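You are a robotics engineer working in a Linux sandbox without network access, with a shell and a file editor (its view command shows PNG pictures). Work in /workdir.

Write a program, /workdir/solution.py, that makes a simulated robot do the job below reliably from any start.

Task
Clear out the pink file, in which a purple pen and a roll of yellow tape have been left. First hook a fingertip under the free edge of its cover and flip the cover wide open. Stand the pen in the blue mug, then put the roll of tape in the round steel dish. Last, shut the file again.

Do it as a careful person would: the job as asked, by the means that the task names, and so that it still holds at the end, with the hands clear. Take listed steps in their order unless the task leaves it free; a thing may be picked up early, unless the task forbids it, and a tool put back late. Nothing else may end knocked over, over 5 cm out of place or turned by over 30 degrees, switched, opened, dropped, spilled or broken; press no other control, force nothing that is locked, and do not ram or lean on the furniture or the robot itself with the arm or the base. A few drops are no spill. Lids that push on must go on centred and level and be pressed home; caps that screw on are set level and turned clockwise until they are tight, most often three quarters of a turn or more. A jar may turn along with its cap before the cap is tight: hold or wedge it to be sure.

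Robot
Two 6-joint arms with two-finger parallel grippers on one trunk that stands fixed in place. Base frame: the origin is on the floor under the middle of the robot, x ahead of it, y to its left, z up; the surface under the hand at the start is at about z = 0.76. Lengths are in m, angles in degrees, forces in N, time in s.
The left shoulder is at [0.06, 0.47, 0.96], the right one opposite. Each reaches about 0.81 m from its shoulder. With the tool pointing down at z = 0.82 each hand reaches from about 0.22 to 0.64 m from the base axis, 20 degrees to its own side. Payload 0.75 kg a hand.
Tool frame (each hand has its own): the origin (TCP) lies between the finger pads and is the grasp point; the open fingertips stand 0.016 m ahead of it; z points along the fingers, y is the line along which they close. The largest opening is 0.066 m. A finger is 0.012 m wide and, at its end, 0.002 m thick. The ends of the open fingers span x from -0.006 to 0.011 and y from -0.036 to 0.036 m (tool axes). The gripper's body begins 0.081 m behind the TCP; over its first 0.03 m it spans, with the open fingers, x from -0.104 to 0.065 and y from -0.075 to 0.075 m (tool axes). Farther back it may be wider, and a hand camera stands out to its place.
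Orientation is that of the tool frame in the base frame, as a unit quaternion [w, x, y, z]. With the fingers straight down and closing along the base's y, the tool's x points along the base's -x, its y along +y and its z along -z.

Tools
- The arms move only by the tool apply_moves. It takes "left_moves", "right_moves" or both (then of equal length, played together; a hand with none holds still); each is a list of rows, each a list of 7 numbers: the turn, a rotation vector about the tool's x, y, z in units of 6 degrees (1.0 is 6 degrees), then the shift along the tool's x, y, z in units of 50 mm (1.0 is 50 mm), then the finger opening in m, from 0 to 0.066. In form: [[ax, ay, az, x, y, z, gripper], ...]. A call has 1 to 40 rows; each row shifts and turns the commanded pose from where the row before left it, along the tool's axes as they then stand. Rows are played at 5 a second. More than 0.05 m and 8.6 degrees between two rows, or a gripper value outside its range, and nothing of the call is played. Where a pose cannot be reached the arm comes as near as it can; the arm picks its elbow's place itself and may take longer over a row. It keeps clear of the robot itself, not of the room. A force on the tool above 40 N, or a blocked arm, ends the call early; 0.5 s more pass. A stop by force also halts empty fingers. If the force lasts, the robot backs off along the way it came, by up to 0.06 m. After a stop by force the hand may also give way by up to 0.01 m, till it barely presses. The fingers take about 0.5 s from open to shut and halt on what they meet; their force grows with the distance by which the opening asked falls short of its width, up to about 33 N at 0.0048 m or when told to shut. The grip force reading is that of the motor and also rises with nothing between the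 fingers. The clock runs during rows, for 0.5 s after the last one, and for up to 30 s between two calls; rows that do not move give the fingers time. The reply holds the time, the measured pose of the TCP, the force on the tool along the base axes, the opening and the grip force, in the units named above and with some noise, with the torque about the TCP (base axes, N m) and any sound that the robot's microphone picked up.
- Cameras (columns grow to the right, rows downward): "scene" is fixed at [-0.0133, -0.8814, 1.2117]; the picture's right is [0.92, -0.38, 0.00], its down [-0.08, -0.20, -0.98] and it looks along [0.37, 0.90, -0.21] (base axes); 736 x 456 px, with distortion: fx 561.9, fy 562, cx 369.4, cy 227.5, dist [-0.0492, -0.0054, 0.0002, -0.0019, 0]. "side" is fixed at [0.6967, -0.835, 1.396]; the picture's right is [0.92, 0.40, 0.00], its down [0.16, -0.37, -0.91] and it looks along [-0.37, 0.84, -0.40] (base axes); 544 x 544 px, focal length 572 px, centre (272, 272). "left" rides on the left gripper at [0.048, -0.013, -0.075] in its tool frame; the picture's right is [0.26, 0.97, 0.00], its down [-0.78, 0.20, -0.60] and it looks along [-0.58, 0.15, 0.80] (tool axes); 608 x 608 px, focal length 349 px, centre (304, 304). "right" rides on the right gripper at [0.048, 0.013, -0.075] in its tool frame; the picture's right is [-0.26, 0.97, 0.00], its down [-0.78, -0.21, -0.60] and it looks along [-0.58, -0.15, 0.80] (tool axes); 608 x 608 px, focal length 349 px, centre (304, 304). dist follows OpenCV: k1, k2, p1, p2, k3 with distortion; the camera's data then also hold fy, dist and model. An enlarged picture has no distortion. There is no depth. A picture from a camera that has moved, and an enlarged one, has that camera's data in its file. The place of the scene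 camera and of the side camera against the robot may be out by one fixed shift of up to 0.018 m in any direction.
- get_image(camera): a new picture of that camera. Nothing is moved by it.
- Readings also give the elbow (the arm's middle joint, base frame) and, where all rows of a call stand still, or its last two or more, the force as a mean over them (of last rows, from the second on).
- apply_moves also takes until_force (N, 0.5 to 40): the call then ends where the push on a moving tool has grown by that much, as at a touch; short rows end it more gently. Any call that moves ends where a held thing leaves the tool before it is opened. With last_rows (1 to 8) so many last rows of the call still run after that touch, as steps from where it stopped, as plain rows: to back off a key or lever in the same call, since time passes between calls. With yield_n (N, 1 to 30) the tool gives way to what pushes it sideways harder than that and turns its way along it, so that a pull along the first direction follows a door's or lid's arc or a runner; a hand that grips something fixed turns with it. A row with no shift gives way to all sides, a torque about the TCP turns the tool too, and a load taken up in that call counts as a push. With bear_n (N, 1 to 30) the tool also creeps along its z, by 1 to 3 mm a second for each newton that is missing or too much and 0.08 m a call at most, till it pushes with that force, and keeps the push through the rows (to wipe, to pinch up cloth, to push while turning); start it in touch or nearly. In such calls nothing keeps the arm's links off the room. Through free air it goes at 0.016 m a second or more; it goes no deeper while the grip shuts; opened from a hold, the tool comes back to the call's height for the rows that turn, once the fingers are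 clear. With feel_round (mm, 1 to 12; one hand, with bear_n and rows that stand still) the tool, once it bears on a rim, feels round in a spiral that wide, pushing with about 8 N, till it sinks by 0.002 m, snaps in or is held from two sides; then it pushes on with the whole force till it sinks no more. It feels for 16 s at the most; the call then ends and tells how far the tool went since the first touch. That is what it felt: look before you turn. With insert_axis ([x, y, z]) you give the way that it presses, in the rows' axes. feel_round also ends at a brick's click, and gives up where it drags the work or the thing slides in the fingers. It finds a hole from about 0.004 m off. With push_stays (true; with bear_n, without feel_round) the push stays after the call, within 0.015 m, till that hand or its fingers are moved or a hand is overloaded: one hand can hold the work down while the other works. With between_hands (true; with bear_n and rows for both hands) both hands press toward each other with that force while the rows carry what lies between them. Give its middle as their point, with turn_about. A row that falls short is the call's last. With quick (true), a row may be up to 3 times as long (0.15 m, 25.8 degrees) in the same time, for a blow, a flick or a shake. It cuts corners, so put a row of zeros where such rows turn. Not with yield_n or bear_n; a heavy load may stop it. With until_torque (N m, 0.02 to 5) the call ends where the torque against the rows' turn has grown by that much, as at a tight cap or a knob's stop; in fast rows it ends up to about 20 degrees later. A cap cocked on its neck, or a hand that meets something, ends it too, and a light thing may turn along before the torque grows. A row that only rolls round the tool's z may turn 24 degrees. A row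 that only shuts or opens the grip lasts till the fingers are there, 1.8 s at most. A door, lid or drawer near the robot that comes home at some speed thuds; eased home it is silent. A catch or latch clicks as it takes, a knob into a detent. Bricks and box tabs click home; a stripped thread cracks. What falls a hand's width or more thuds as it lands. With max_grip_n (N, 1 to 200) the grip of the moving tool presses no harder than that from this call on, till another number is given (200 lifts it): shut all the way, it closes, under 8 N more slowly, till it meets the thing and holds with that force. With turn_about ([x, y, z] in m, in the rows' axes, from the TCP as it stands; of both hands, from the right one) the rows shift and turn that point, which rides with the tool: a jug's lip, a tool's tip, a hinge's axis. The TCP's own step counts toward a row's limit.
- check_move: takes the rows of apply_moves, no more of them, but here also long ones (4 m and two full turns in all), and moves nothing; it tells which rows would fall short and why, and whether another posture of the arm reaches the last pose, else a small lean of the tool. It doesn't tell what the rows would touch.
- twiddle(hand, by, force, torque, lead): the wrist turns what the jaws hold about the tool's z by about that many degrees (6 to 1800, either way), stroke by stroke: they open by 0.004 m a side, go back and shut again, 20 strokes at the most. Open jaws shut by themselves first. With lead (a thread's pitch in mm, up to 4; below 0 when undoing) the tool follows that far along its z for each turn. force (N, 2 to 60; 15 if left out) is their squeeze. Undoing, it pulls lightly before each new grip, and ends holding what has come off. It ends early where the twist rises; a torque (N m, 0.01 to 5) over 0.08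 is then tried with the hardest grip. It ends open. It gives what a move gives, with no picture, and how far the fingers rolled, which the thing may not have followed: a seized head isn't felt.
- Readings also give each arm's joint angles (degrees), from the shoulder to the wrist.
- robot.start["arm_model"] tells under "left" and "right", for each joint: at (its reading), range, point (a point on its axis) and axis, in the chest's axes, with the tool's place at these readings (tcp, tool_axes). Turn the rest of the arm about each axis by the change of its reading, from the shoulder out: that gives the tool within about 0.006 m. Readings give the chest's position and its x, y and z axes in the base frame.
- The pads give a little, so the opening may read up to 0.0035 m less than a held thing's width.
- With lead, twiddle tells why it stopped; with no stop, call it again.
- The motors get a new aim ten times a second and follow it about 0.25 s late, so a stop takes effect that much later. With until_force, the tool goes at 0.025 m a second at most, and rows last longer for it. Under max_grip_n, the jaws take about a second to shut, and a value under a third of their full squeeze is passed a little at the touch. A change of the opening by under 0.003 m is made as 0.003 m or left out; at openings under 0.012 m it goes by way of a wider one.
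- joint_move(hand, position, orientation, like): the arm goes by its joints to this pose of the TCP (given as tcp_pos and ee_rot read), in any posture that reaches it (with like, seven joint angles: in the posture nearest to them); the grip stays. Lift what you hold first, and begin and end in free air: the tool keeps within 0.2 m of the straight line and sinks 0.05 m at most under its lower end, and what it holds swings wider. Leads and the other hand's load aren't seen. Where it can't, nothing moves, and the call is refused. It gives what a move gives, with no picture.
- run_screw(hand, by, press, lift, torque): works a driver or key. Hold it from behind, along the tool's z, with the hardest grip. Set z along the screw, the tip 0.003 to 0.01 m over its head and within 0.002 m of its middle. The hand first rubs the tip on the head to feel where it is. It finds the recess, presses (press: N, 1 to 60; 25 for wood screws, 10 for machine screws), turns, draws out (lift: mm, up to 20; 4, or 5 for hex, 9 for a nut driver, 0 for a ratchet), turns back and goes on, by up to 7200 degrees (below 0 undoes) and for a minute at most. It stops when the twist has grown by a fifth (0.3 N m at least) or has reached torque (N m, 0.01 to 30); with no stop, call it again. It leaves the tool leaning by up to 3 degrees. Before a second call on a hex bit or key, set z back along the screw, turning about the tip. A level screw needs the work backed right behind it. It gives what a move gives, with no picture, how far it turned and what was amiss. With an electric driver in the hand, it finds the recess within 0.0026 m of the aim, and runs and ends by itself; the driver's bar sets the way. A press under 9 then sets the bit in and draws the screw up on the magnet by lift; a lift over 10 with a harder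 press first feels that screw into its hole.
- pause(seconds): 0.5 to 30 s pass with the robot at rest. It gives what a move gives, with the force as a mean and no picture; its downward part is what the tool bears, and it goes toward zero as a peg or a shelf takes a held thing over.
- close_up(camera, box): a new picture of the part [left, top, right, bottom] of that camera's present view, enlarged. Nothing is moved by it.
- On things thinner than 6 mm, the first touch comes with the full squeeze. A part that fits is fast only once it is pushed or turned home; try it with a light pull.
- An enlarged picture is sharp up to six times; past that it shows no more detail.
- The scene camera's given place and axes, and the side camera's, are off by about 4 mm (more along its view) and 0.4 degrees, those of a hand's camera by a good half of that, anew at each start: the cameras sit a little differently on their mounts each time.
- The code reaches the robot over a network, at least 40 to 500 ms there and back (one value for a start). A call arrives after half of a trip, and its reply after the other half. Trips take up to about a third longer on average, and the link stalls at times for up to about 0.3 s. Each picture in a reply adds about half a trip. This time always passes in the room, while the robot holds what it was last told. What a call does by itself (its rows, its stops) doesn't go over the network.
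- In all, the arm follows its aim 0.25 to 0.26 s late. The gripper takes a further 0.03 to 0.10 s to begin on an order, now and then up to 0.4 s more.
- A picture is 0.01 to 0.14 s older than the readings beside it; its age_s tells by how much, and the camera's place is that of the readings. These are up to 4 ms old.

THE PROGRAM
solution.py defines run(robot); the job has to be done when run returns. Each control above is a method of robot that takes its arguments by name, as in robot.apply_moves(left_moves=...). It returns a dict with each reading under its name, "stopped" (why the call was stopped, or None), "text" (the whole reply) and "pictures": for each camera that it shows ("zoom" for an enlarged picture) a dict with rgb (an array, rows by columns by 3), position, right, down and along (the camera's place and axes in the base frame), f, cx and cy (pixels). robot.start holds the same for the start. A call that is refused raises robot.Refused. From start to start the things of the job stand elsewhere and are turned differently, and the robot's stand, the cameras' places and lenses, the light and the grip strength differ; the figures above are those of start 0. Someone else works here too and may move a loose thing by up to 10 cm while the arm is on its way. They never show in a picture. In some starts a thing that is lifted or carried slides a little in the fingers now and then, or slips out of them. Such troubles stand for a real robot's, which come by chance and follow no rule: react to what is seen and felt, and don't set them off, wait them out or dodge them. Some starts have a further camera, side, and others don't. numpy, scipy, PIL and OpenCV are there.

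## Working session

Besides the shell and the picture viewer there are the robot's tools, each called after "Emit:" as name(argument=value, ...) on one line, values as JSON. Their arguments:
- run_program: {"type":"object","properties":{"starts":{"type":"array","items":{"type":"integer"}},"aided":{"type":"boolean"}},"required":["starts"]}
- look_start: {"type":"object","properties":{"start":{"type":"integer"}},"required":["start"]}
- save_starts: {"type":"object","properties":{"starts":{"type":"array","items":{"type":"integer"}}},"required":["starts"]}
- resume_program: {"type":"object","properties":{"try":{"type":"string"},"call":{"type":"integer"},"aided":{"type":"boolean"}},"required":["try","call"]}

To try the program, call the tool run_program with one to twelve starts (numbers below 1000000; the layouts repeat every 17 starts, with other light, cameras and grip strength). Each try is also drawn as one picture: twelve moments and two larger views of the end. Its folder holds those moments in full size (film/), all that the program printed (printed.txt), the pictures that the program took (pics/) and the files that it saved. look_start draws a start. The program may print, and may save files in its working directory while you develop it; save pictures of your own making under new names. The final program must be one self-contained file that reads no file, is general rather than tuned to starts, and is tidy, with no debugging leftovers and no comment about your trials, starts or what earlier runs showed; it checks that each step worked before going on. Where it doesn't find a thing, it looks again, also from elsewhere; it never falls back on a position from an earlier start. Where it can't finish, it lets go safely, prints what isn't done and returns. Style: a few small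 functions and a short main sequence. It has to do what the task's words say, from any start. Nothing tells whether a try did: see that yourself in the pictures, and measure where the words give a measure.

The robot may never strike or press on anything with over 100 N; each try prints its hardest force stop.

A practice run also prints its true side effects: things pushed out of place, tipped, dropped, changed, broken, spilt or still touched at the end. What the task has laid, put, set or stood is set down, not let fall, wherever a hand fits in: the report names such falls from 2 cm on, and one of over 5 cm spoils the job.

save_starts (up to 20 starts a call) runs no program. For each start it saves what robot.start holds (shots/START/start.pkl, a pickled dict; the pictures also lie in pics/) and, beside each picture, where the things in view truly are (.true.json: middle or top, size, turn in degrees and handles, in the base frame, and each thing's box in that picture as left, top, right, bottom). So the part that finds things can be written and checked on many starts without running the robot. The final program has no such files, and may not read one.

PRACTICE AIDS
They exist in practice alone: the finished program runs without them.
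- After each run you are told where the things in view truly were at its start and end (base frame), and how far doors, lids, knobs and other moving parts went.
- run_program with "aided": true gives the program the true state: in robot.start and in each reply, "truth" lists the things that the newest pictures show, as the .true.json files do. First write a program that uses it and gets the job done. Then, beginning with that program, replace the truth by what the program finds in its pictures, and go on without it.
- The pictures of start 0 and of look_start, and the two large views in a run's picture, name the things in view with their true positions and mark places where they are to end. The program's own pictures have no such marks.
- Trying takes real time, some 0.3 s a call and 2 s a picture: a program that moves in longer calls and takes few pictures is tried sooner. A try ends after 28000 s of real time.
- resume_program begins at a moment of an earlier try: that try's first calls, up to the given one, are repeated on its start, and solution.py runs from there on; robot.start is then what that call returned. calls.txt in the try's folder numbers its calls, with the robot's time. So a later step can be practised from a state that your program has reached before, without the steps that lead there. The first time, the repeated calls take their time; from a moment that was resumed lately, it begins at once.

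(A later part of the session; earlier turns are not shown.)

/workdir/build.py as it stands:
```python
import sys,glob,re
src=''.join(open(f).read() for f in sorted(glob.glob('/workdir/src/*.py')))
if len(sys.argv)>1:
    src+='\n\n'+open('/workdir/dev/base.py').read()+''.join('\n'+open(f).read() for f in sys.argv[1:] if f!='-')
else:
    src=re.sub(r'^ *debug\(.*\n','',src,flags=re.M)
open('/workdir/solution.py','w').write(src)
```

```bash
cd /workdir && python3 build.py - && wc -l solution.py && cat src/g_things.py src/h_main.py
```

```text
967 solution.py


# ---------------------------------------------------------------- pen and tape

class Pen:
    """Held near its top by a hand that leans toward its point, and stood upright in the mug."""

    name, vessel, beside, opening, widths = 'pen', 'mug', 0.3, 0.03, (0.005, 0.015)
    body = box([-PEN_LENGTH / 2, PEN_LENGTH / 2], [-PEN_RADIUS, PEN_RADIUS], [0, 2 * PEN_RADIUS])
    wall = (0, MUG_RADIUS + 0.04)
    find, find_vessel = staticmethod(find_pen), staticmethod(find_mug)

    def grips(self, arm, pen):
        for tilt in (30, 40, 20, 10):
            yield pen @ pointing([PEN_LENGTH / 2 - PEN_HOLD, 0, 0.0005], aim(0, tilt), aim(90), [0.0091, 0, 0.016])

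    def releases(self, arm, rim, hold):
        floor = rim - (MUG_RIM - MUG_FLOOR) * UP
        for lean, turn in box([0, 15], [80, 60, 100, 40, 120, 20, 0, -30, -60, -90]):
            heading = arm.heading(rim) + turn * arm.sign
            point = [PEN_LENGTH / 2, 0, PEN_RADIUS]
            yield pointing(floor, aim(heading + 180, 90 - lean), aim(heading - 90), point) @ hold

    def sits_right(self, view, pen):
        """Whether the barrel begins and ends where it should on a pen in this pose."""
        strips = [box(x + np.array([-0.002, 0, 0.002]), np.linspace(-0.008, 0.008, 9), [PEN_RADIUS])
                  for x in (-0.08, -0.05, 0.003, 0.1)]
        debug('sits', [round(float(view.share(is_purple, carry(pen, strip))), 2) for strip in strips])
        return [view.share(is_purple, carry(pen, strip)) > 0.1 for strip in strips] == [False, True, True, False]

    def is_in(self, view, rim):
        debug('purple', view.share(is_purple, GRID[apart(GRID, rim) < MUG_RADIUS - 0.003] + rim[2] * UP))
        return view.share(is_purple, GRID[apart(GRID, rim) < MUG_RADIUS - 0.003] + rim[2] * UP) > 0.01


class Tape:
    """Pinched by its wall and laid flat in the dish."""

    name, vessel, beside, opening, widths = 'tape', 'dish', -0.3, 0.04, (0.009, 0.024)
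    body = np.array([0.031 * aim(heading) + z * UP for heading in range(0, 360, 30) for z in (0, TAPE_HEIGHT)])
    wall = (DISH_RADIUS - 0.012, DISH_RADIUS + 0.006)
    find, find_vessel = staticmethod(find_tape), staticmethod(find_dish)

    def grips(self, arm, tape):
        for tilt, turn, side in box([5, 15, 25, 35, 45], [0, 20, -20, 40, -40], [-arm.sign, arm.sign]):
            heading = arm.heading(tape[:3, 3]) + turn
            place = carry(tape, side * TAPE_WALL * aim(heading + 90) + 0.015 * UP)
            yield pointing(place, aim(heading, tilt), aim(heading + 90), [0.0035, 0, 0.004])

    def releases(self, arm, rim, hold):
        for turn in (0, 30, -30, 60, -60, 90, -90, 120, -120, 150, -150, 180):
            yaw = arm.heading(rim) + turn + 90 - bearing(hold[:3, 1])
            yield pose(rim - (DISH_RIM - DISH_FLOOR) * UP, np.radians(yaw) * UP) @ hold

    def sits_right(self, view, tape):
        debug('sits', round(float(view.share(is_yellow, carry(tape, 0.85 * self.body))), 2))
        return view.share(is_yellow, carry(tape, 0.85 * self.body)) > 0.25

    def is_in(self, view, rim):
        tape = find_tape(view, DESK + DISH_FLOOR)
        return tape is not None and apart(tape[:3, 3], rim) < 0.035


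def see(cell, arm, item):
    """The item's pose on the paper or on the desk in a new picture, or None."""
    view = cell.look(arm)
    for ground in (DESK + PAPER, DESK):
        found = item.find(view, ground)
        if found is not None and abs(cell.ground(found[:3, 3]) - ground) < 0.005:
            debug('see', item.name, found[:3, 3] * 1000, bearing(found[:3, 0]))
            return found
    return None


def locate_vessel(cell, arm, item):
    """The middle of the vessel's rim, as seen from right over it."""
    known = cell.obstacles.get(item.vessel)
    guess = carry(cell.file, [0, item.beside, 0.06]) if known is None else known[0]
    for _ in range(4):
        rim = search(arm, lambda: item.find_vessel(cell.look(arm)), guess, item.vessel)
        debug('vessel', rim * 1000)
        cell.obstacles[item.vessel] = (rim, *item.wall)
        if apart(rim, guess) < 0.02:
            return rim
        guess = rim
    raise Failed(f'the {item.vessel} is not seen twice in one place')


def is_stowed(cell, arm, item, rim):
    """Whether the item shows in the vessel, from where the hand is or from a second side."""
    aside = rim + 0.06 * aim(arm.heading(rim) + 40 * arm.sign)
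    return item.is_in(arm.look(), rim) or face(arm, aside, 0.19) and item.is_in(arm.look(), rim)


def plan_release(cell, arm, item, rim, hold):
    return next(cell.usable(arm, item.releases(arm, rim, hold), item.opening, raised), None)


def plan_grip(cell, arm, item, found, rim):
    """A grip on the item with which it can also be set down in the vessel, or None."""
    grips = cell.usable(arm, item.grips(arm, found), item.opening, backed)
    return next((grip for grip in grips
                 if plan_release(cell, arm, item, rim, np.linalg.inv(found) @ grip) is not None), None)


def check_held(arm, item):
    debug('held', arm.read('width') * 1000, arm.read('finger_force'))
    if not item.widths[0] < arm.read('width') < item.widths[1]:
        raise Failed(f'the {item.name} is not in the hand')


def pick(cell, arm, item, found, rim):
    """Takes the item, looking again on the way down, and gives the tool's pose in the item's frame."""
    for distance in (HOVER, 0.06, 0.03):
        goal = plan_grip(cell, arm, item, found, rim)
        if goal is None:
            raise Failed(f'the {arm.side} hand finds no way to take the {item.name}')
        debug('grip', goal[:3, 3] * 1000, bearing(goal[:3, 2]), np.degrees(np.arccos(-goal[2, 2])), np.degrees(arm.solve(goal)))
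        if distance > 0.03:
            arm.go(backed(goal, distance))
            before, found = found, see(cell, arm, item)
            if found is None or apart(found[:3, 3], before[:3, 3]) > 0.015:
                raise Failed(f'the {item.name} is not where it was')
    arm.grip(item.opening)
    arm.settle(backed(goal, 0.03))
    arm.settle(goal)
    arm.grip(0, max_grip_n=20)
    check_held(arm, item)
    hold = np.linalg.inv(found) @ arm.where()
    arm.load, arm.taken_at = carry(np.linalg.inv(hold), item.body), goal
    arm.move(raised(goal, 0.01), raised(backed(goal, HOVER), 0.01), speed=0.1)
    check_held(arm, item)
    return hold


def set_down(arm, goal, opening):
    """Comes down to the pose from over it, lets go and rises again."""
    arm.move(raised(goal, 0.02), speed=0.1)
    arm.move(goal, speed=0.03)
    debug('down', gap(goal, arm.where())[3:] * 1000)
    arm.grip(opening)
    arm.load = None
    arm.move(raised(goal, HOVER), speed=0.1)
    arm.grip(OPEN)


def put(cell, arm, item, hold):
    goal = plan_release(cell, arm, item, locate_vessel(cell, arm, item), hold)
    if goal is None:
        raise Failed(f'the {arm.side} hand finds no way into the {item.vessel}')
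    arm.go(raised(goal, HOVER))
    check_held(arm, item)
    if not item.sits_right(arm.look(masked=False), arm.where() @ np.linalg.inv(hold)):
        raise Failed(f'the {item.name} has shifted in the fingers')
    set_down(arm, goal, item.opening)


def put_away(cell, item):
    """Puts the item in its vessel with the arm on that side, or with the other one if only that can."""
    near, far = (cell.left, cell.right) if item.beside > 0 else (cell.right, cell.left)
    locate_file(cell, use(cell, near))
    rim = locate_vessel(cell, near, item)
    if is_stowed(cell, near, item, rim):
        return
    for arm in (near, far):
        with contextlib.suppress(NotSeen):
            found = search(use(cell, arm), lambda: see(cell, arm, item), carry(cell.file, [0.03, 0, PAPER]), item.name)
            if plan_grip(cell, arm, item, found, rim) is not None:
                break
    else:
        raise Failed(f'the {item.name} is not seen where a hand can take it')
    put(cell, arm, item, pick(cell, arm, item, found, rim))
    if not is_stowed(cell, arm, item, locate_vessel(cell, arm, item)):
        raise Failed(f'the {item.name} is not in the {item.vessel}')


# ---------------------------------------------------------------- the job

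def let_go(arm):
    """Lays back what the hand still holds, or draws the empty hand out of where it is."""
    tool = arm.where()
    if arm.load is not None and arm.read('width') > 0.004:
        arm.move(arm.above(tool))
        arm.go(raised(arm.taken_at, HOVER))
        set_down(arm, arm.taken_at, arm.read('width') + 0.02)
    elif tool[2, 3] < TRAVEL:
        arm.grip(max(arm.opening, 0.03))
        arm.move(backed(tool, 0.06), speed=0.08)
        arm.move(arm.above(arm.where()))
    arm.load = None
    arm.grip(OPEN)


def attempt(cell, step, *arguments):
    """Tries a step several times, from a safe state each time, and tells whether it worked."""
    for _ in range(5):
        try:
            step(cell, *arguments)
            return True
        except (Failed, cell.robot.Refused) as trouble:
            print(f'Trouble: {trouble}.')
            debug('TROUBLE', trouble)
        for arm in (cell.left, cell.right):
            with contextlib.suppress(Failed, cell.robot.Refused):
                let_go(arm)
    return False


def run(robot):
    cell = Cell(robot)
    steps = [('find the file', calibrate), ('open the file', open_file),
             ('stand the pen in the mug', put_away, Pen()), ('put the tape in the dish', put_away, Tape()),
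             ('shut the file', shut_file)]
    while steps and attempt(cell, *steps[0][1:]):
        debug('DONE', steps[0][0], cell.place * 1000)
        steps.pop(0)
    for arm in (cell.left, cell.right):
        with contextlib.suppress(Failed, robot.Refused):
            park(arm)
    print('Not done: ' + ', '.join(step[0] for step in steps) + '.' if steps else 'All done.')
```

```bash
cd /workdir && cat src/a_geom.py src/b_vision.py src/c_find.py
```

```text
"""Open the pink file, stand the pen in the mug, put the tape in the dish and shut the file."""
import contextlib
import itertools

import cv2
import numpy as np
from scipy.spatial.transform import Rotation

UP = np.array([0.0, 0.0, 1.0])
DESK, STAND_TOP, STAND_EDGE = 0.76, 0.833, 0.18
OPEN, HOVER, TRAVEL = 0.066, 0.12, 1.04

# The file's frame lies on the desk under its middle: x toward the spine, y along the hinge.
HALF_X, HALF_Y, BOARD, PAPER = 0.115, 0.16, 0.0025, 0.016
HINGE = np.array([0.11375, 0.0, 0.07625])
COVER = 0.2345
SHUT, WIDE = -14.5, 170.0
PINK = np.array([1.355, 1.0, 1.15])

# Sizes of the things; rims and floors are heights over the desk.
PEN_LENGTH, PEN_RADIUS, PEN_HOLD = 0.142, 0.005, 0.107
TAPE_HEIGHT, TAPE_CORE, TAPE_WALL = 0.019, 0.0195, 0.024
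MUG_RADIUS, MUG_RIM, MUG_FLOOR = 0.039, 0.095, 0.007
DISH_RADIUS, DISH_RIM, DISH_FLOOR = 0.0755, 0.042, 0.014


class Failed(Exception):
    """A step did not work."""


class NotSeen(Failed):
    """A thing was looked for in vain."""


class OutOfReach(Failed):
    """A move was not begun, since the arm cannot make it."""


# ---------------------------------------------------------------- geometry

def pose(position=(0, 0, 0), turn=(0, 0, 0)):
    """A 4 x 4 pose from a position and a rotation matrix or rotation vector."""
    matrix = np.eye(4)
    matrix[:3, :3] = turn if np.ndim(turn) == 2 else cv2.Rodrigues(np.array(turn, float))[0]
    matrix[:3, 3] = position
    return matrix


def on_desk(x, y, yaw=0.0):
    return pose([x, y, DESK], [0, 0, yaw])


def carry(frame, points):
    return np.asarray(points) @ frame[:3, :3].T + frame[:3, 3]


def unit(vector):
    return vector / np.linalg.norm(vector, axis=-1, keepdims=True)


def apart(a, b):
    """The level distance between points."""
    return np.linalg.norm((np.asarray(a) - b)[..., :2], axis=-1)


def gap(start, goal):
    """The turn and the shift from one pose to another, in base axes."""
    return np.r_[Rotation.from_matrix(goal[:3, :3] @ start[:3, :3].T).as_rotvec(), goal[:3, 3] - start[:3, 3]]


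def nudged(frame, change):
    """The pose turned about its own origin and shifted, both in base axes."""
    return pose(frame[:3, 3] + change[3:], pose(turn=change[:3])[:3, :3] @ frame[:3, :3])


def raised(frame, height):
    return pose(height * UP) @ frame


def backed(tool, distance):
    return tool @ pose([0, 0, -distance])


def bearing(vector):
    return np.degrees(np.arctan2(vector[1], vector[0]))


def aim(heading, tilt=90):
    """The direction that leans from straight down by tilt toward heading (degrees)."""
    heading, tilt = np.radians([heading, tilt])
    return np.array([np.cos(heading) * np.sin(tilt), np.sin(heading) * np.sin(tilt), -np.cos(tilt)])


def pointing(place, along, across, point=(0, 0, 0)):
    """The pose with its z along, its y nearest to across and its own point at place."""
    x = unit(np.cross(across, along))
    axes = np.column_stack([x, np.cross(along, x), along])
    return pose(place - axes @ point, axes)


def box(*ranges):
    return np.array(list(itertools.product(*ranges)), float)


def finger(width, side, length=0.066):
    """Corners of one finger in the tool frame, from its tip back."""
    cuts = [([-0.0013 - 0.343 * back, 0.0091 + 0.208 * back], [0.091 * back, 0.0001 + 0.41 * back], 0.016 - back)
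            for back in (0, length)]
    return np.vstack([box(xs, side * (width / 2 + np.array(ys)), [z]) for xs, ys, z in cuts])


def hand_points(width):
    """Points on the hand, all but the very ends of its fingers, in the tool frame."""
    return np.vstack([finger(width, side, length)[4:] for side in (-1, 1) for length in (0.009, 0.03, 0.045, 0.06)]
                     + [box([-0.025, 0.025], np.linspace(-0.075, 0.075, 7), [-0.081]),
                        box([0.065], [-0.026, 0.026], [-0.073, -0.098]),
                        box([-0.1], [-0.022, 0.022], [-0.092, -0.12])])


def cover_frame(angle):
    """The cover in the file's frame: it runs from the hinge along -x, its outside faces +z."""
    return pose(HINGE, [0, np.radians(angle), 0])


def file_parts(angle):
    """The file's pink as convex parts, and the paper that hides some of it, in the file's frame."""
    sides = [-HALF_Y, HALF_Y]
    parts = [box([-HALF_X, HALF_X], sides, [0, BOARD]), box([HALF_X - BOARD, HALF_X], sides, [0, 0.075]),
             carry(cover_frame(angle), box([-COVER, 0], sides, [-BOARD / 2, BOARD / 2]))]
    if angle == SHUT:
        return [np.vstack(parts)], []
    return parts, [box([-0.104, 0.1], [-0.151, 0.151], [PAPER - 0.001, PAPER])]

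# ---------------------------------------------------------------- pictures

class View:
    """A picture with its camera's pose, and the part of it that the fingers hide."""

    def __init__(self, picture, gain=1.0):
        self.rgb = cv2.GaussianBlur((picture['rgb'] * gain).astype(np.float32), (0, 0), 0.8)
        self.frame = pose(picture['position'], np.column_stack([picture[k] for k in ('right', 'down', 'along')]))
        self.focal = np.array([picture['f'], picture.get('fy', picture['f'])])
        self.centre = np.array([picture['cx'], picture['cy']]) - 0.5
        self.dist = picture.get('dist', np.zeros(5))
        self.hidden = np.zeros(self.rgb.shape[:2], np.float32)

    def project(self, points, frame=None):
        local = carry(np.linalg.inv(self.frame if frame is None else frame), points)
        x, y = np.moveaxis(local[..., :2] / np.maximum(local[..., 2:], 0.005), -1, 0)
        k1, k2, p1, p2, k3 = self.dist
        r2 = np.minimum(x * x + y * y, 1.0)
        scale = 1 + r2 * (k1 + r2 * (k2 + r2 * k3))
        bent = [x * scale + 2 * p1 * x * y + p2 * (r2 + 2 * x * x), y * scale + 2 * p2 * x * y + p1 * (r2 + 2 * y * y)]
        return np.clip(np.stack(bent, -1) * self.focal + self.centre, -2e4, 2e4)

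    def hide(self, points):
        outline = cv2.convexHull(self.project(points).astype(np.int32))
        cv2.fillConvexPoly(self.hidden, outline, 1)
        cv2.polylines(self.hidden, [outline], True, 1, 28)

    def share(self, colour, points):
        """Of those points that are in view, the share that has this colour."""
        pixels = self.project(points)[None]
        seen = sample(self.hidden, pixels, 1) == 0
        return (colour(sample(self.rgb, pixels)) & seen).sum() / max(seen.sum(), 1)


def sample(image, pixels, outside=0):
    return cv2.remap(image.astype(np.float32), pixels.astype(np.float32), None, cv2.INTER_LINEAR, borderValue=outside)


def is_pink(rgb):
    r, g, b = np.moveaxis(rgb, -1, 0)
    return ((r + b) / 2 > 1.09 * g + 5) & (r > 1.06 * g) & (b > 0.93 * g) & (g > 0.45 * np.maximum(r, b)) & (r > 50)


def is_purple(rgb):
    r, g, b = np.moveaxis(rgb, -1, 0)
    return (r > 1.07 * g) & (b > 1.22 * g + 3) & (b > 1.03 * r)


def is_yellow(rgb):
    r, g, b = np.moveaxis(rgb, -1, 0)
    return (g > 1.7 * b + 10) & (r > g) & (r < 1.6 * g)


def is_blue(rgb):
    r, g, b = np.moveaxis(rgb, -1, 0)
    return (b > 1.35 * g + 5) & (r < 0.9 * g)


def outline_points(view, frame, parts, screens):
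    """Points on the silhouette of the convex parts that no screen hides, with its normals in the picture."""
    corners = [view.project(part, frame).astype(np.float32) for part in parts + screens]
    points, normals = [], []
    for part, flat in zip(parts, corners):
        ring = cv2.convexHull(flat, returnPoints=False).ravel()
        others = [cv2.convexHull(other) for other in corners if other is not flat]
        spacing = np.ptp(part, axis=0).max() / 70 + 0.0005
        for a, b in zip(ring, np.roll(ring, -1)):
            line = np.linspace(part[a], part[b], int(np.linalg.norm(part[b] - part[a]) / spacing) + 2)[1:-1]
            for point, pixel in zip(line, view.project(line, frame)):
                normal = unit((flat[b] - flat[a])[::-1] * [1, -1])
                if all(cv2.pointPolygonTest(other, tuple(pixel), True) < -2 for other in others):
                    points.append(point)
                    normals.append(normal)
    return np.array(points), np.array(normals)


def edge_offsets(view, mask, pixels, normals, reach):
    """How far along each normal the mask ends (nan where it does not), and which points are in view."""
    steps = np.arange(-reach - 4, reach + 5.0)
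    scans = pixels[:, None] + steps[:, None] * normals[:, None]
    inside, hidden = sample(mask, scans) > 0.5, sample(view.hidden, scans, 1) > 0
    bright = sample(view.rgb, scans).sum(-1)
    offsets = np.full(len(pixels), np.nan)
    for i in np.flatnonzero(inside.any(1)):
        last = np.flatnonzero(inside[i])[-1]
        if 3 <= last < len(steps) - 4 and not hidden[i, last - 3:last + 5].any():
            slope = np.diff(bright[i, last - 2:last + 4]) ** 2 + 1e-6
            offsets[i] = steps[last] + slope @ np.arange(-1.5, 3) / slope.sum()
    return offsets, ~hidden[:, reach + 4]


def fit_outline(view, mask, frame, parts, screens, spread, reaches=(90, 60, 35, 20, 10, 5, 3)):
    """Fits the camera's pose against the parts so that their outline lies on the mask's, starting from frame.

    Gives the change of that pose, its information matrix and the share of the outline that agrees.
    """
    change, prior = np.zeros(6), np.linalg.inv(spread)
    for reach in reaches:
        points, normals = outline_points(view, nudged(frame, change), parts, screens)
        if len(points) < 25:
            return change, np.zeros((6, 6)), 0.0
        pixels = view.project(points, nudged(frame, change))
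        offsets, seen = edge_offsets(view, mask, pixels, normals, reach)
        found = ~np.isnan(offsets)
        if found.sum() < 25:
            return change, np.zeros((6, 6)), 0.0
        points, normals, edges = points[found], normals[found], (pixels + offsets[:, None] * normals)[found]
        for _ in range(4):
            trials = [nudged(frame, change + step) for step in np.vstack([np.zeros(6), 1e-5 * np.eye(6)])]
            miss = np.array([((edges - view.project(points, trial)) * normals).sum(1) for trial in trials])
            slope = (miss[0] - miss[1:]) / 1e-5
            weighted = slope / ((reach / 4) ** 2 + miss[0] ** 2)
            change = change + np.linalg.solve(weighted @ slope.T + prior, weighted @ miss[0] - prior @ change)
    return change, weighted @ slope.T, (np.abs(offsets) < 2).sum() / seen.sum()


# ---------------------------------------------------------------- finding things

PITCH = 0.001
GRID = np.stack(np.meshgrid(np.arange(0.16, 0.72, PITCH), np.arange(-0.85, 0.85, PITCH), [0], indexing='ij'), -1)[:, :, 0]


def top_view(view, image, height):
    """The image laid onto the level plane at this height; nan where the camera does not see that plane."""
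    return sample(np.where(view.hidden > 0, np.nan, image), view.project(GRID + height * UP), np.nan)


def find_ring(view, image, height, radius, allowed=True):
    """The middle of the level circle along which the image falls off outward, or None."""
    flat = cv2.GaussianBlur(top_view(view, image, height), (7, 7), 1.5)
    slopes = np.array(np.gradient(flat))
    seen = np.isfinite(slopes).all(0)
    slopes = np.where(seen, slopes / np.sqrt((slopes ** 2).sum(0) + 0.04 ** 2), 0)
    size = int(radius / PITCH) + 4
    spokes = np.mgrid[-size:size + 1, -size:size + 1] * PITCH
    ring = np.exp(-((np.hypot(*spokes) - radius) / 0.0015) ** 2)
    ring /= ring.sum()

    def around(values, kernel):
        return cv2.filter2D(values.astype(np.float32), -1, kernel, borderType=cv2.BORDER_CONSTANT)

    scores = -sum(around(slope, ring * spoke / radius) for slope, spoke in zip(slopes, spokes))
    scores = allowed * scores / np.maximum(around(seen, ring), 0.55)
    best = np.unravel_index(scores.argmax(), scores.shape)
    debug('ring', radius, GRID[best] * 1000, scores[best], around(seen, ring)[best])
    return GRID[best] + height * UP if scores[best] > 0.6 else None


def paleness(view):
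    return np.log(view.rgb.min(-1) + 25)


def find_mug(view):
    """The middle of the mug's rim."""
    blue = top_view(view, is_blue(view.rgb), DESK + MUG_RIM) > 0.5
    return find_ring(view, paleness(view), DESK + MUG_RIM, MUG_RADIUS, cv2.blur(np.float32(blue), (120, 120)) > 0.005)


def find_dish(view):
    """The middle of the dish's rim."""
    return find_ring(view, paleness(view), DESK + DISH_RIM, DISH_RADIUS)


def find_tape(view, ground):
    """The tape's pose, under its middle, if it lies flat at this height."""
    top = find_ring(view, ~is_yellow(view.rgb), ground + TAPE_HEIGHT, TAPE_CORE)
    return None if top is None else pose(top - TAPE_HEIGHT * UP)


def find_pen(view, ground):
    """The pen's pose, under its middle and with x toward its point, if it lies flat at this height."""
    height = ground + PEN_RADIUS
    purple = np.uint8(top_view(view, is_purple(view.rgb), height) > 0.5)
    _, labels, stats, _ = cv2.connectedComponentsWithStats(cv2.dilate(purple, np.ones((9, 9))))
    for label in 1 + np.argsort(-stats[1:, cv2.CC_STAT_AREA])[:3]:
        points = GRID[(labels == label) & (purple > 0)]
        if len(points) < 150:
            continue
        corners = cv2.boxPoints(cv2.minAreaRect(np.float32(points[:, :2] * 1000))) / 1000
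        short, long = sorted(np.diff(corners[:3], axis=0), key=np.linalg.norm)
        debug('pen', np.linalg.norm(short) * 1000, np.linalg.norm(long) * 1000, len(points))
        if np.linalg.norm(short) < 0.018 and 0.072 < np.linalg.norm(long) < 0.096:
            ways = [pose([*corners.mean(0), height], np.radians(bearing(long) + turn) * UP) for turn in (0, 180)]
            return max(ways, key=lambda way: stands_out(view, way)) @ pose([0.02, 0, -PEN_RADIUS])
    return None


def stands_out(view, barrel):
    """How much the strip beyond this end of the pen's barrel differs from its flanks: the grip lies there."""
    strips = carry(barrel, box([0], [-0.012, 0, 0.012], [0])[:, None] + box(np.arange(0.055, 0.088, 0.002), [0], [0]))
    left, middle, right = sample(np.where(view.hidden > 0, np.nan, paleness(view)), view.project(strips), np.nan)
    return np.nan_to_num(np.minimum(abs(middle - left), abs(middle - right)), nan=0.1).mean()


def find_file(view, angle):
    """The place (x, y, yaw) on the whole desk that best matches the pink of the cover and the paper's white, or None."""
    across, cover = np.linspace(-0.15, 0.15, 9), cover_frame(angle)
    pink = is_pink(view.rgb)
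    pale = ~pink & (view.rgb.min(-1) > 0.7 * np.median(view.rgb[pink].min(-1))) if pink.any() else pink
    cues = [(carry(cover, box(np.linspace(-0.225, -0.01, 7), across, [0])), 1.3 * pink - 1),
            (carry(cover, box(np.linspace(-COVER, 0, 9), [-0.18, 0.18], [0])), -0.5 * pink),
            (carry(cover, box([-COVER - 0.02, 0.02 if angle == SHUT else -COVER - 0.03], across, [0])), -0.5 * pink)]
    if angle == WIDE:
        cues.append((box(np.linspace(-0.095, 0.08, 6), 0.92 * across, [PAPER]), 1.3 * pale - 1))
    places = box(np.arange(0.25, 0.55, 0.012), np.arange(-0.4, 0.45, 0.015), np.radians(np.arange(-30, 31, 7.5)))
    scores = 0
    for points, worth in cues:
        turned = {yaw: carry(on_desk(0, 0, yaw), points) for yaw in np.unique(places[:, 2])}
        pixels = view.project(np.array([turned[yaw] + [x, y, 0] for x, y, yaw in places]))
        scores = scores + sample(worth * (1 - view.hidden), pixels).mean(1)
    debug('guess', places[scores.argmax()] * 1000, scores.max())
    return places[scores.argmax()] if scores.max() > 0.02 else None
```

```bash
cd /workdir && cat src/d_arm.py src/e_cell.py src/f_file.py
```

```text
# ---------------------------------------------------------------- arms

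class Arm:
    """One arm. It takes and gives true tool poses: the joints' offsets and friction are made up for."""

    JOINTS = [0, 1, 3, 4, 5, 6]

    def __init__(self, robot, side):
        self.robot, self.side, self.reply = robot, side, robot.start
        self.sign = 1 if side == 'left' else -1
        model = {key: np.array(value) for key, value in robot.start['arm_model'][side].items()}
        chest = pose(robot.start['chest position'], np.transpose(robot.start['chest axes']))
        self.axes = unit(model['axis'][self.JOINTS]) @ chest[:3, :3].T
        self.points = carry(chest, model['point'][self.JOINTS])
        self.rest = np.radians(model['at'][self.JOINTS])
        self.limits = np.radians(model['range'][self.JOINTS] + [2, -2]).T
        self.limits[0, 4] = np.radians(8)
        self.tool = chest @ pose(model['tcp'], Rotation.from_matrix(model['tool_axes'].T).as_matrix())
        self.mount = np.linalg.inv(self.read_pose()) @ View(robot.start['pictures'][side]).frame
        self.offsets = np.zeros(6)
        self.command, self.aimed, self.way = self.read_pose(), self.read_joints(), np.ones(6)
        self.opening, self.gain = OPEN, np.ones(3)
        self.load, self.taken_at = None, None

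    def read(self, name):
        return self.reply[f'{self.side}_{name}']

    def read_pose(self):
        return pose(self.read('tcp_pos'), Rotation.from_quat(np.roll(self.read('ee_rot'), -1)).as_matrix())

    def read_joints(self):
        return np.radians(self.read('joint angles'))[self.JOINTS]

    def chain(self, joints):
        """The tool's pose at these joint angles, and its Jacobian."""
        frame, axes, points = np.eye(4), [], []
        for axis, point, angle in zip(self.axes, self.points, joints - self.rest):
            axes.append(frame[:3, :3] @ axis)
            points.append(carry(frame, point))
            frame = frame @ pose(point, axis * angle) @ pose(-point)
        frame = frame @ self.tool
        return frame, np.hstack([axes, np.cross(axes, frame[:3, 3] - points)]).T

    def where(self, offsets=None):
        return self.chain(self.read_joints() + (self.offsets if offsets is None else offsets))[0]

    def heading(self, point):
        return bearing(point - self.points[0])

    def solve(self, goal, joints=None):
        """The joint readings at which the tool truly has this pose; None if it is out of reach."""
        if joints is None:
            waist = self.heading(carry(goal, [0, 0, -0.2])) * self.axes[0, 2]
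            seeds = np.radians(box([waist], [10], [90], [0, 90, -90], [60], [0, 120, -120]))
            return next((found for found in (self.solve(goal, seed) for seed in seeds) if found is not None), None)
        scale = np.array([0.2, 0.2, 0.2, 1, 1, 1])
        for _ in range(60):
            frame, slope = self.chain(joints + self.offsets)
            miss, slope = gap(frame, goal) * scale, slope * scale[:, None]
            if np.linalg.norm(miss) < 1e-4:
                return joints
            step = slope.T @ np.linalg.solve(slope @ slope.T + 2e-5 * np.eye(6), miss)
            joints = np.clip(joints + step * min(1, 0.4 / np.abs(step).max()), *self.limits)
        return None

    def reaches(self, goal):
        """Whether the arm gets to this pose with its elbow still well bent."""
        joints = self.solve(goal)
        return joints is not None and joints[2] > 0.7

    def lead(self, joints):
        """The pose to command so that shoulder and elbow, which trail by friction, stop at these readings."""
        moved = np.abs(joints - self.aimed) > 0.002
        self.way[moved], self.aimed[moved] = np.sign(joints - self.aimed)[moved], joints[moved]
        lever = apart(carry(self.chain(joints)[0], [0, 0, -0.2]), self.points[0])
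        shoulder = 0.39 - 1.24 * lever if self.way[1] > 0 else -0.22 - 5.3 * lever
        elbow = 0.1 if self.way[2] > 0 else -0.85
        return joints + np.radians([0, shoulder, elbow, 0, 0, 0])

    def jump(self, goal):
        """Goes to a pose through free air."""
        joints = self.solve(goal)
        if joints is None:
            raise OutOfReach(f'the {self.side} arm cannot reach that far')
        self.aimed = self.read_joints()
        command = self.chain(self.lead(joints))[0]
        turn = np.roll(Rotation.from_matrix(command[:3, :3]).as_quat(), 1)
        self.reply = self.robot.joint_move(hand=self.side, position=command[:3, 3].tolist(), orientation=turn.tolist(),
                                           like=np.insert(np.degrees(joints), 2, 0).tolist())
        self.command = command
        self.check_stop()

    def move(self, *goals, speed=0.15, openings=None):
        """Goes through the poses on straight lines."""
        joints, steps = self.aimed.copy(), []
        start = self.chain(joints + self.offsets)[0]
        for goal, opening in zip(goals, [self.opening] * len(goals) if openings is None else openings):
            change = gap(start, goal)
            count = int(np.linalg.norm(change * [0.2, 0.2, 0.2, 1, 1, 1]) * 5 / speed) + 1
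            for share in np.arange(1, count + 1) / count:
                joints = self.solve(nudged(start, change * share), joints)
                if joints is None:
                    raise OutOfReach(f'the {self.side} arm cannot follow its path')
                steps.append((joints, opening))
            start = goal
        self.play([(self.chain(self.lead(joints))[0], opening) for joints, opening in steps])

    def above(self, goal):
        """The pose raised to the height of travel, or as near to that as the arm gets."""
        poses = [raised(goal, max(TRAVEL - goal[2, 3], 0) * share) for share in (1, 0.75, 0.5, 0.25)]
        return next((high for high in poses if self.solve(high) is not None), goal)

    def go(self, goal):
        """Goes to a pose over the desk: straight where the joints allow that, else by a high swing."""
        try:
            self.move(goal, speed=0.2)
        except OutOfReach:
            self.move(self.above(self.where()))
            self.jump(self.above(goal))
            self.move(goal)

    def settle(self, goal, within=0.0015):
        """Goes to a pose and corrects what the readings show to be missing."""
        self.move(goal, speed=0.08)
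        miss = np.zeros(6)
        for _ in range(3):
            rest = gap(self.where(), goal)
            debug('settle', rest[3:] * 1000, np.degrees(self.read_joints() - self.solve(goal, self.aimed)))
            if np.abs(rest[3:]).max() < within:
                break
            miss[3:] = np.clip(miss[3:] + rest[3:], -0.012, 0.012)
            self.move(nudged(goal, miss))

    def play(self, steps, **options):
        rows = []
        for command, self.opening in steps:
            change = gap(self.command, command)
            count = int(max(np.linalg.norm(change[:3]) / 0.14, np.linalg.norm(change[3:]) / 0.048)) + 1
            for _ in range(count):
                turn, shift = change.reshape(2, 3) @ self.command[:3, :3] / count
                rows.append(np.r_[np.degrees(turn) / 6, shift / 0.05, self.opening].tolist())
                self.command = nudged(self.command, change / count)
        for first in range(0, len(rows), 40):
            self.reply = self.robot.apply_moves(**{f'{self.side}_moves': rows[first:first + 40]}, **options)
            self.check_stop()

    def check_stop(self):
        if self.reply['stopped']:
            self.command, self.aimed = self.read_pose(), self.read_joints()
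            raise Failed(f'the {self.side} arm was stopped: {self.reply["stopped"]}')

    def grip(self, opening, **options):
        self.play([(self.command, opening)] * 3, **options)
        return self.read('width')

    def look(self, masked=True):
        view = View(self.robot.get_image(camera=self.side)['pictures'][self.side], self.gain)
        tool = self.where()
        view.frame = tool @ self.mount
        for part in (finger(self.read('width'), -1), finger(self.read('width'), 1), self.load):
            if masked and part is not None:
                view.hide(carry(tool, part))
        debug(keep(self, view))
        return view

    def find_fingers(self):
        """Measures the camera's place on the hand and its colour cast, from the fingertips against the cover."""
        view = self.look(masked=False)
        pink = np.median(view.rgb[200:260, 250:350], axis=(0, 1))
        dark = view.rgb.sum(-1) < 0.6 * pink.sum()
        tips = [finger(self.read('width'), side, 0.016) for side in (-1, 1)]
        spread = np.diag([0.0001] * 3 + [0.004] * 3) ** 2
        change, _, share = fit_outline(view, dark, self.mount, tips, [], spread, (25, 20, 10, 5, 3))
        debug('fingers', change[3:] * 1000, share)
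        if share < 0.55 or not is_pink(pink):
            raise Failed(f'the {self.side} camera does not make out its fingertips')
        self.mount, self.gain = nudged(self.mount, change), self.gain * PINK * pink[1] / pink


# ---------------------------------------------------------------- the desk

class Cell:
    """The robot and what it knows of the desk. Each look at the file also calibrates the arm that looks."""

    def __init__(self, robot):
        self.robot, self.right, self.left = robot, Arm(robot, 'right'), Arm(robot, 'left')
        self.place, self.angle = np.array([0.4, 0.0, 0.0]), SHUT
        self.spread = np.diag(np.r_[0, 0, 0, np.radians([2, 1, 1, 4, 2.5, 2] * 2)] ** 2)
        self.obstacles = {}

    @property
    def file(self):
        return on_desk(*self.place)

    def guess_file(self, view):
        """Forgets the file's place and takes it roughly from this view."""
        place = find_file(view, self.angle)
        if place is not None:
            self.place = place
            self.spread[:3], self.spread[:, :3] = 0, 0
            self.spread[:3, :3] = np.diag([0.04, 0.04, 0.15]) ** 2
        return place is not None

    def fit_file(self, arm, view):
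        """Corrects the file's place and the arm's joint offsets from the file's outline in a hand picture."""
        joints = slice(3, 9) if arm is self.right else slice(9, 15)
        state = np.r_[self.place, self.right.offsets, self.left.offsets]
        spread = self.spread + np.diag(np.r_[0.001, 0.001, 0.004, [0.002] * 12] ** 2)

        def camera(values):
            return np.linalg.inv(on_desk(*values[:3])) @ arm.where(values[joints]) @ arm.mount

        slope = np.array([gap(camera(state), camera(state + step)) for step in 1e-5 * np.eye(15)]).T / 1e-5
        doubt = slope @ spread @ slope.T + np.diag([0.001] * 3 + [0.0005] * 3) ** 2
        change, information, share = fit_outline(view, is_pink(view.rgb), camera(state), *file_parts(self.angle), doubt)
        debug('fit', arm.side, np.degrees(change[:3]), change[3:] * 1000, share, change @ np.linalg.solve(doubt, change))
        if share < 0.7 or change @ np.linalg.solve(doubt, change) > 40:
            return False
        gain = spread @ slope.T
        state = state + gain @ np.linalg.solve(doubt, change)
        self.spread = spread - gain @ information @ np.linalg.solve(np.eye(6) + doubt @ information, gain.T)
        self.place, self.right.offsets, self.left.offsets = np.split(state, [3, 9])
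        view.frame = arm.where() @ arm.mount
        return True

    def look(self, arm):
        view = arm.look()
        self.fit_file(arm, view)
        return view

    def ground(self, points):
        """The height of the flat top under the points: the robot's stand, the paper, the file's board or the desk."""
        x, y, _ = carry(np.linalg.inv(self.file), points).T
        inset = np.minimum(HALF_X - abs(x), HALF_Y - abs(y))
        return np.select([points[..., 0] < STAND_EDGE, inset > 0.011, inset > 0],
                         [STAND_TOP, DESK + PAPER, DESK + BOARD], DESK)

    def has_room(self, goal, opening):
        """Whether the hand in this pose is clear of the open file and of all that stands around."""
        points = carry(goal, hand_points(opening))
        x, y, _ = carry(np.linalg.inv(self.file), points).T
        cover = (x > HALF_X - 0.006) & (abs(y) < HALF_Y + 0.01)
        rings = (x > 0.06) & (abs(abs(y) - 0.04) < 0.012)
        tops = [self.ground(points), DESK + cover * (HINGE[2] + 0.18 * (x - HALF_X)), DESK + rings * 0.06]
        for centre, inner, outer in self.obstacles.values():
            tops.append(centre[2] * (inner <= apart(points, centre)) * (apart(points, centre) < outer))
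        return (points[:, 2] > np.max(tops, axis=0) + 0.003).all()

    def usable(self, arm, goals, opening, away):
        """Those of the poses that have room and that the arm can get to from away(pose, distance)."""
        for goal in goals:
            way = [away(goal, distance) for distance in (0, 0.02, 0.05, HOVER)]
            if all(self.has_room(step, opening) for step in way) and all(map(arm.reaches, way)):
                yield goal


def face(arm, target, distance):
    """Brings the hand's camera over a point, so that it shows between open fingers or ahead of shut ones."""
    ahead = distance * np.array([-0.45, 0, 0.9] if arm.load is None else [-0.05, 0, 1])
    for tilt, turn in box([5, 20, 35, 50], [0, 45, -45, 90, -90]):
        heading = arm.heading(target) + turn
        goal = pointing(target, aim(heading, tilt), aim(heading + 90), ahead)
        if goal[0, 3] > STAND_EDGE and arm.reaches(goal):
            arm.go(goal)
            return True
    return False


def search(arm, find, guess, what):
    """Looks at the guessed point, and then ever farther around it, till find gives something."""
    spots = box([0.3, 0.46], np.arange(-0.6, 0.61, 0.15), [guess[2]])
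    for spot in [guess] + sorted(spots, key=lambda spot: apart(spot, guess))[:9]:
        found = find() if face(arm, spot, 0.19) else None
        if found is not None:
            return found
    raise NotSeen(f'the {what} is not to be seen')


def park(arm):
    goal = pointing([0.3, arm.sign * 0.5, 1.15], -UP, aim(90))
    if np.abs(gap(arm.where(), goal)[3:]).max() > 0.05:
        arm.go(goal)


def use(cell, arm):
    """Gets the other arm out of this arm's way."""
    park(cell.left if arm is cell.right else cell.right)
    return arm


# ---------------------------------------------------------------- the file

# The right hand's way along the cover's free edge. For each angle of the cover: how far from the hinge
# the hand is, its heading and tilt, which finger bears the cover and how far behind its tip, and the opening.
SWING = np.array([(SHUT, 0.226, 88, 34, -1, 0.015, OPEN),
                  (0, 0.224, 88, 60, -1, 0.016, OPEN),
                  (20, 0.222, 88, 70, -1, 0.017, OPEN),
                  (60, 0.22, 86, 72, -1, 0.018, OPEN),
                  (75, 0.18, 82, 73, -1, 0.038, 0.05),
                  (95, 0.11, 76, 73, 0, 0.042, 0.036),
                  (115, 0.1, 72, 72, 1, 0.042, 0.036),
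                  (WIDE, 0.07, 68, 75, 1, 0.036, 0.05),
                  (185, 0.07, 68, 75, 1, 0.036, OPEN)])
BEYOND = SWING[-1, 0]
ANGLES = np.r_[np.arange(SHUT + 1, 0, 0.9), np.linspace(0, BEYOND, 75)]


def fork(cell, angle, shift=(0, 0, 0)):
    """The tool's pose for carrying the cover at this angle, shifted along the file's axes."""
    radius, heading, tilt, side, depth, opening = [np.interp(angle, SWING[:, 0], keys) for keys in SWING.T[1:]]
    edge = carry(cover_frame(angle), [-radius, -HALF_Y, 0]) + shift
    touch = [0.004, side * (opening / 2 + 0.091 * depth + 0.001), 0.016 - depth]
    return cell.file @ pointing(edge, aim(heading, tilt), cover_frame(np.clip(angle, 0, WIDE))[:3, 2], touch)


def swing(cell, angles):
    cell.right.move(*[fork(cell, angle) for angle in angles], openings=np.interp(angles, SWING[:, 0], SWING[:, 6]))


def check_file(cell, arm):
    if not cell.fit_file(arm, arm.look()):
        raise Failed('the file is not where it was')


def locate_file(cell, arm):
    """Finds the file anew and gives the angle of its cover."""
    def find():
        view = arm.look()
        middle = carry(cell.file, box(np.linspace(-0.05, 0.04, 7), np.linspace(-0.1, 0.1, 7), [0.03]))
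        cell.angle = SHUT if view.share(is_pink, middle) > 0.5 else WIDE
        cell.spread[:3, :3] += np.diag([0.01, 0.01, 0.04]) ** 2
        found = cell.fit_file(arm, view) or cell.guess_file(view) and cell.fit_file(arm, view)
        return cell.angle if found else None

    return search(arm, find, carry(cell.file, [0.03, 0, 0.03]), 'file')


def calibrate(cell):
    """Finds the shut file and calibrates both hands on it."""
    cell.guess_file(View(cell.robot.get_image(camera='scene')['pictures']['scene']))
    for arm in (cell.left, cell.right):
        search(use(cell, arm), lambda: cell.guess_file(arm.look()) or None, carry(cell.file, 0.05 * UP), 'file')
        face(arm, carry(cell.file, [0.01, 0.02 * arm.sign, 0.05]), 0.145)
        arm.find_fingers()
        check_file(cell, arm)


def open_file(cell):
    arm = use(cell, cell.right)
    if locate_file(cell, arm) == SHUT:
        arm.go(fork(cell, SHUT, [0, -0.04, 0.08]))
        check_file(cell, arm)
        arm.settle(fork(cell, SHUT, [0, -0.022, 0.02]))
        check_file(cell, arm)
        arm.settle(fork(cell, SHUT, [0, -0.012, 0.003]))
        arm.move(fork(cell, SHUT, [0, 0, 0.001]), speed=0.03)
        swing(cell, ANGLES)
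        arm.move(fork(cell, BEYOND, [-0.02, -0.055, 0.01]), speed=0.08)
        arm.move(fork(cell, BEYOND, [-0.08, -0.08, 0.12]))
        if locate_file(cell, arm) == SHUT:
            raise Failed('the cover did not open')


def shut_file(cell):
    arm = use(cell, cell.right)
    if locate_file(cell, arm) == WIDE:
        arm.go(fork(cell, BEYOND, [-0.08, -0.08, 0.12]))
        check_file(cell, arm)
        arm.move(fork(cell, BEYOND, [-0.02, -0.055, 0.01]))
        check_file(cell, arm)
        arm.move(fork(cell, BEYOND), speed=0.06)
        swing(cell, ANGLES[::-1])
        arm.move(fork(cell, SHUT, [0, -0.014, 0.005]), speed=0.02)
        arm.move(fork(cell, SHUT, [0, -0.04, 0.08]))
        if locate_file(cell, arm) == WIDE:
            raise Failed('the cover did not shut')
```

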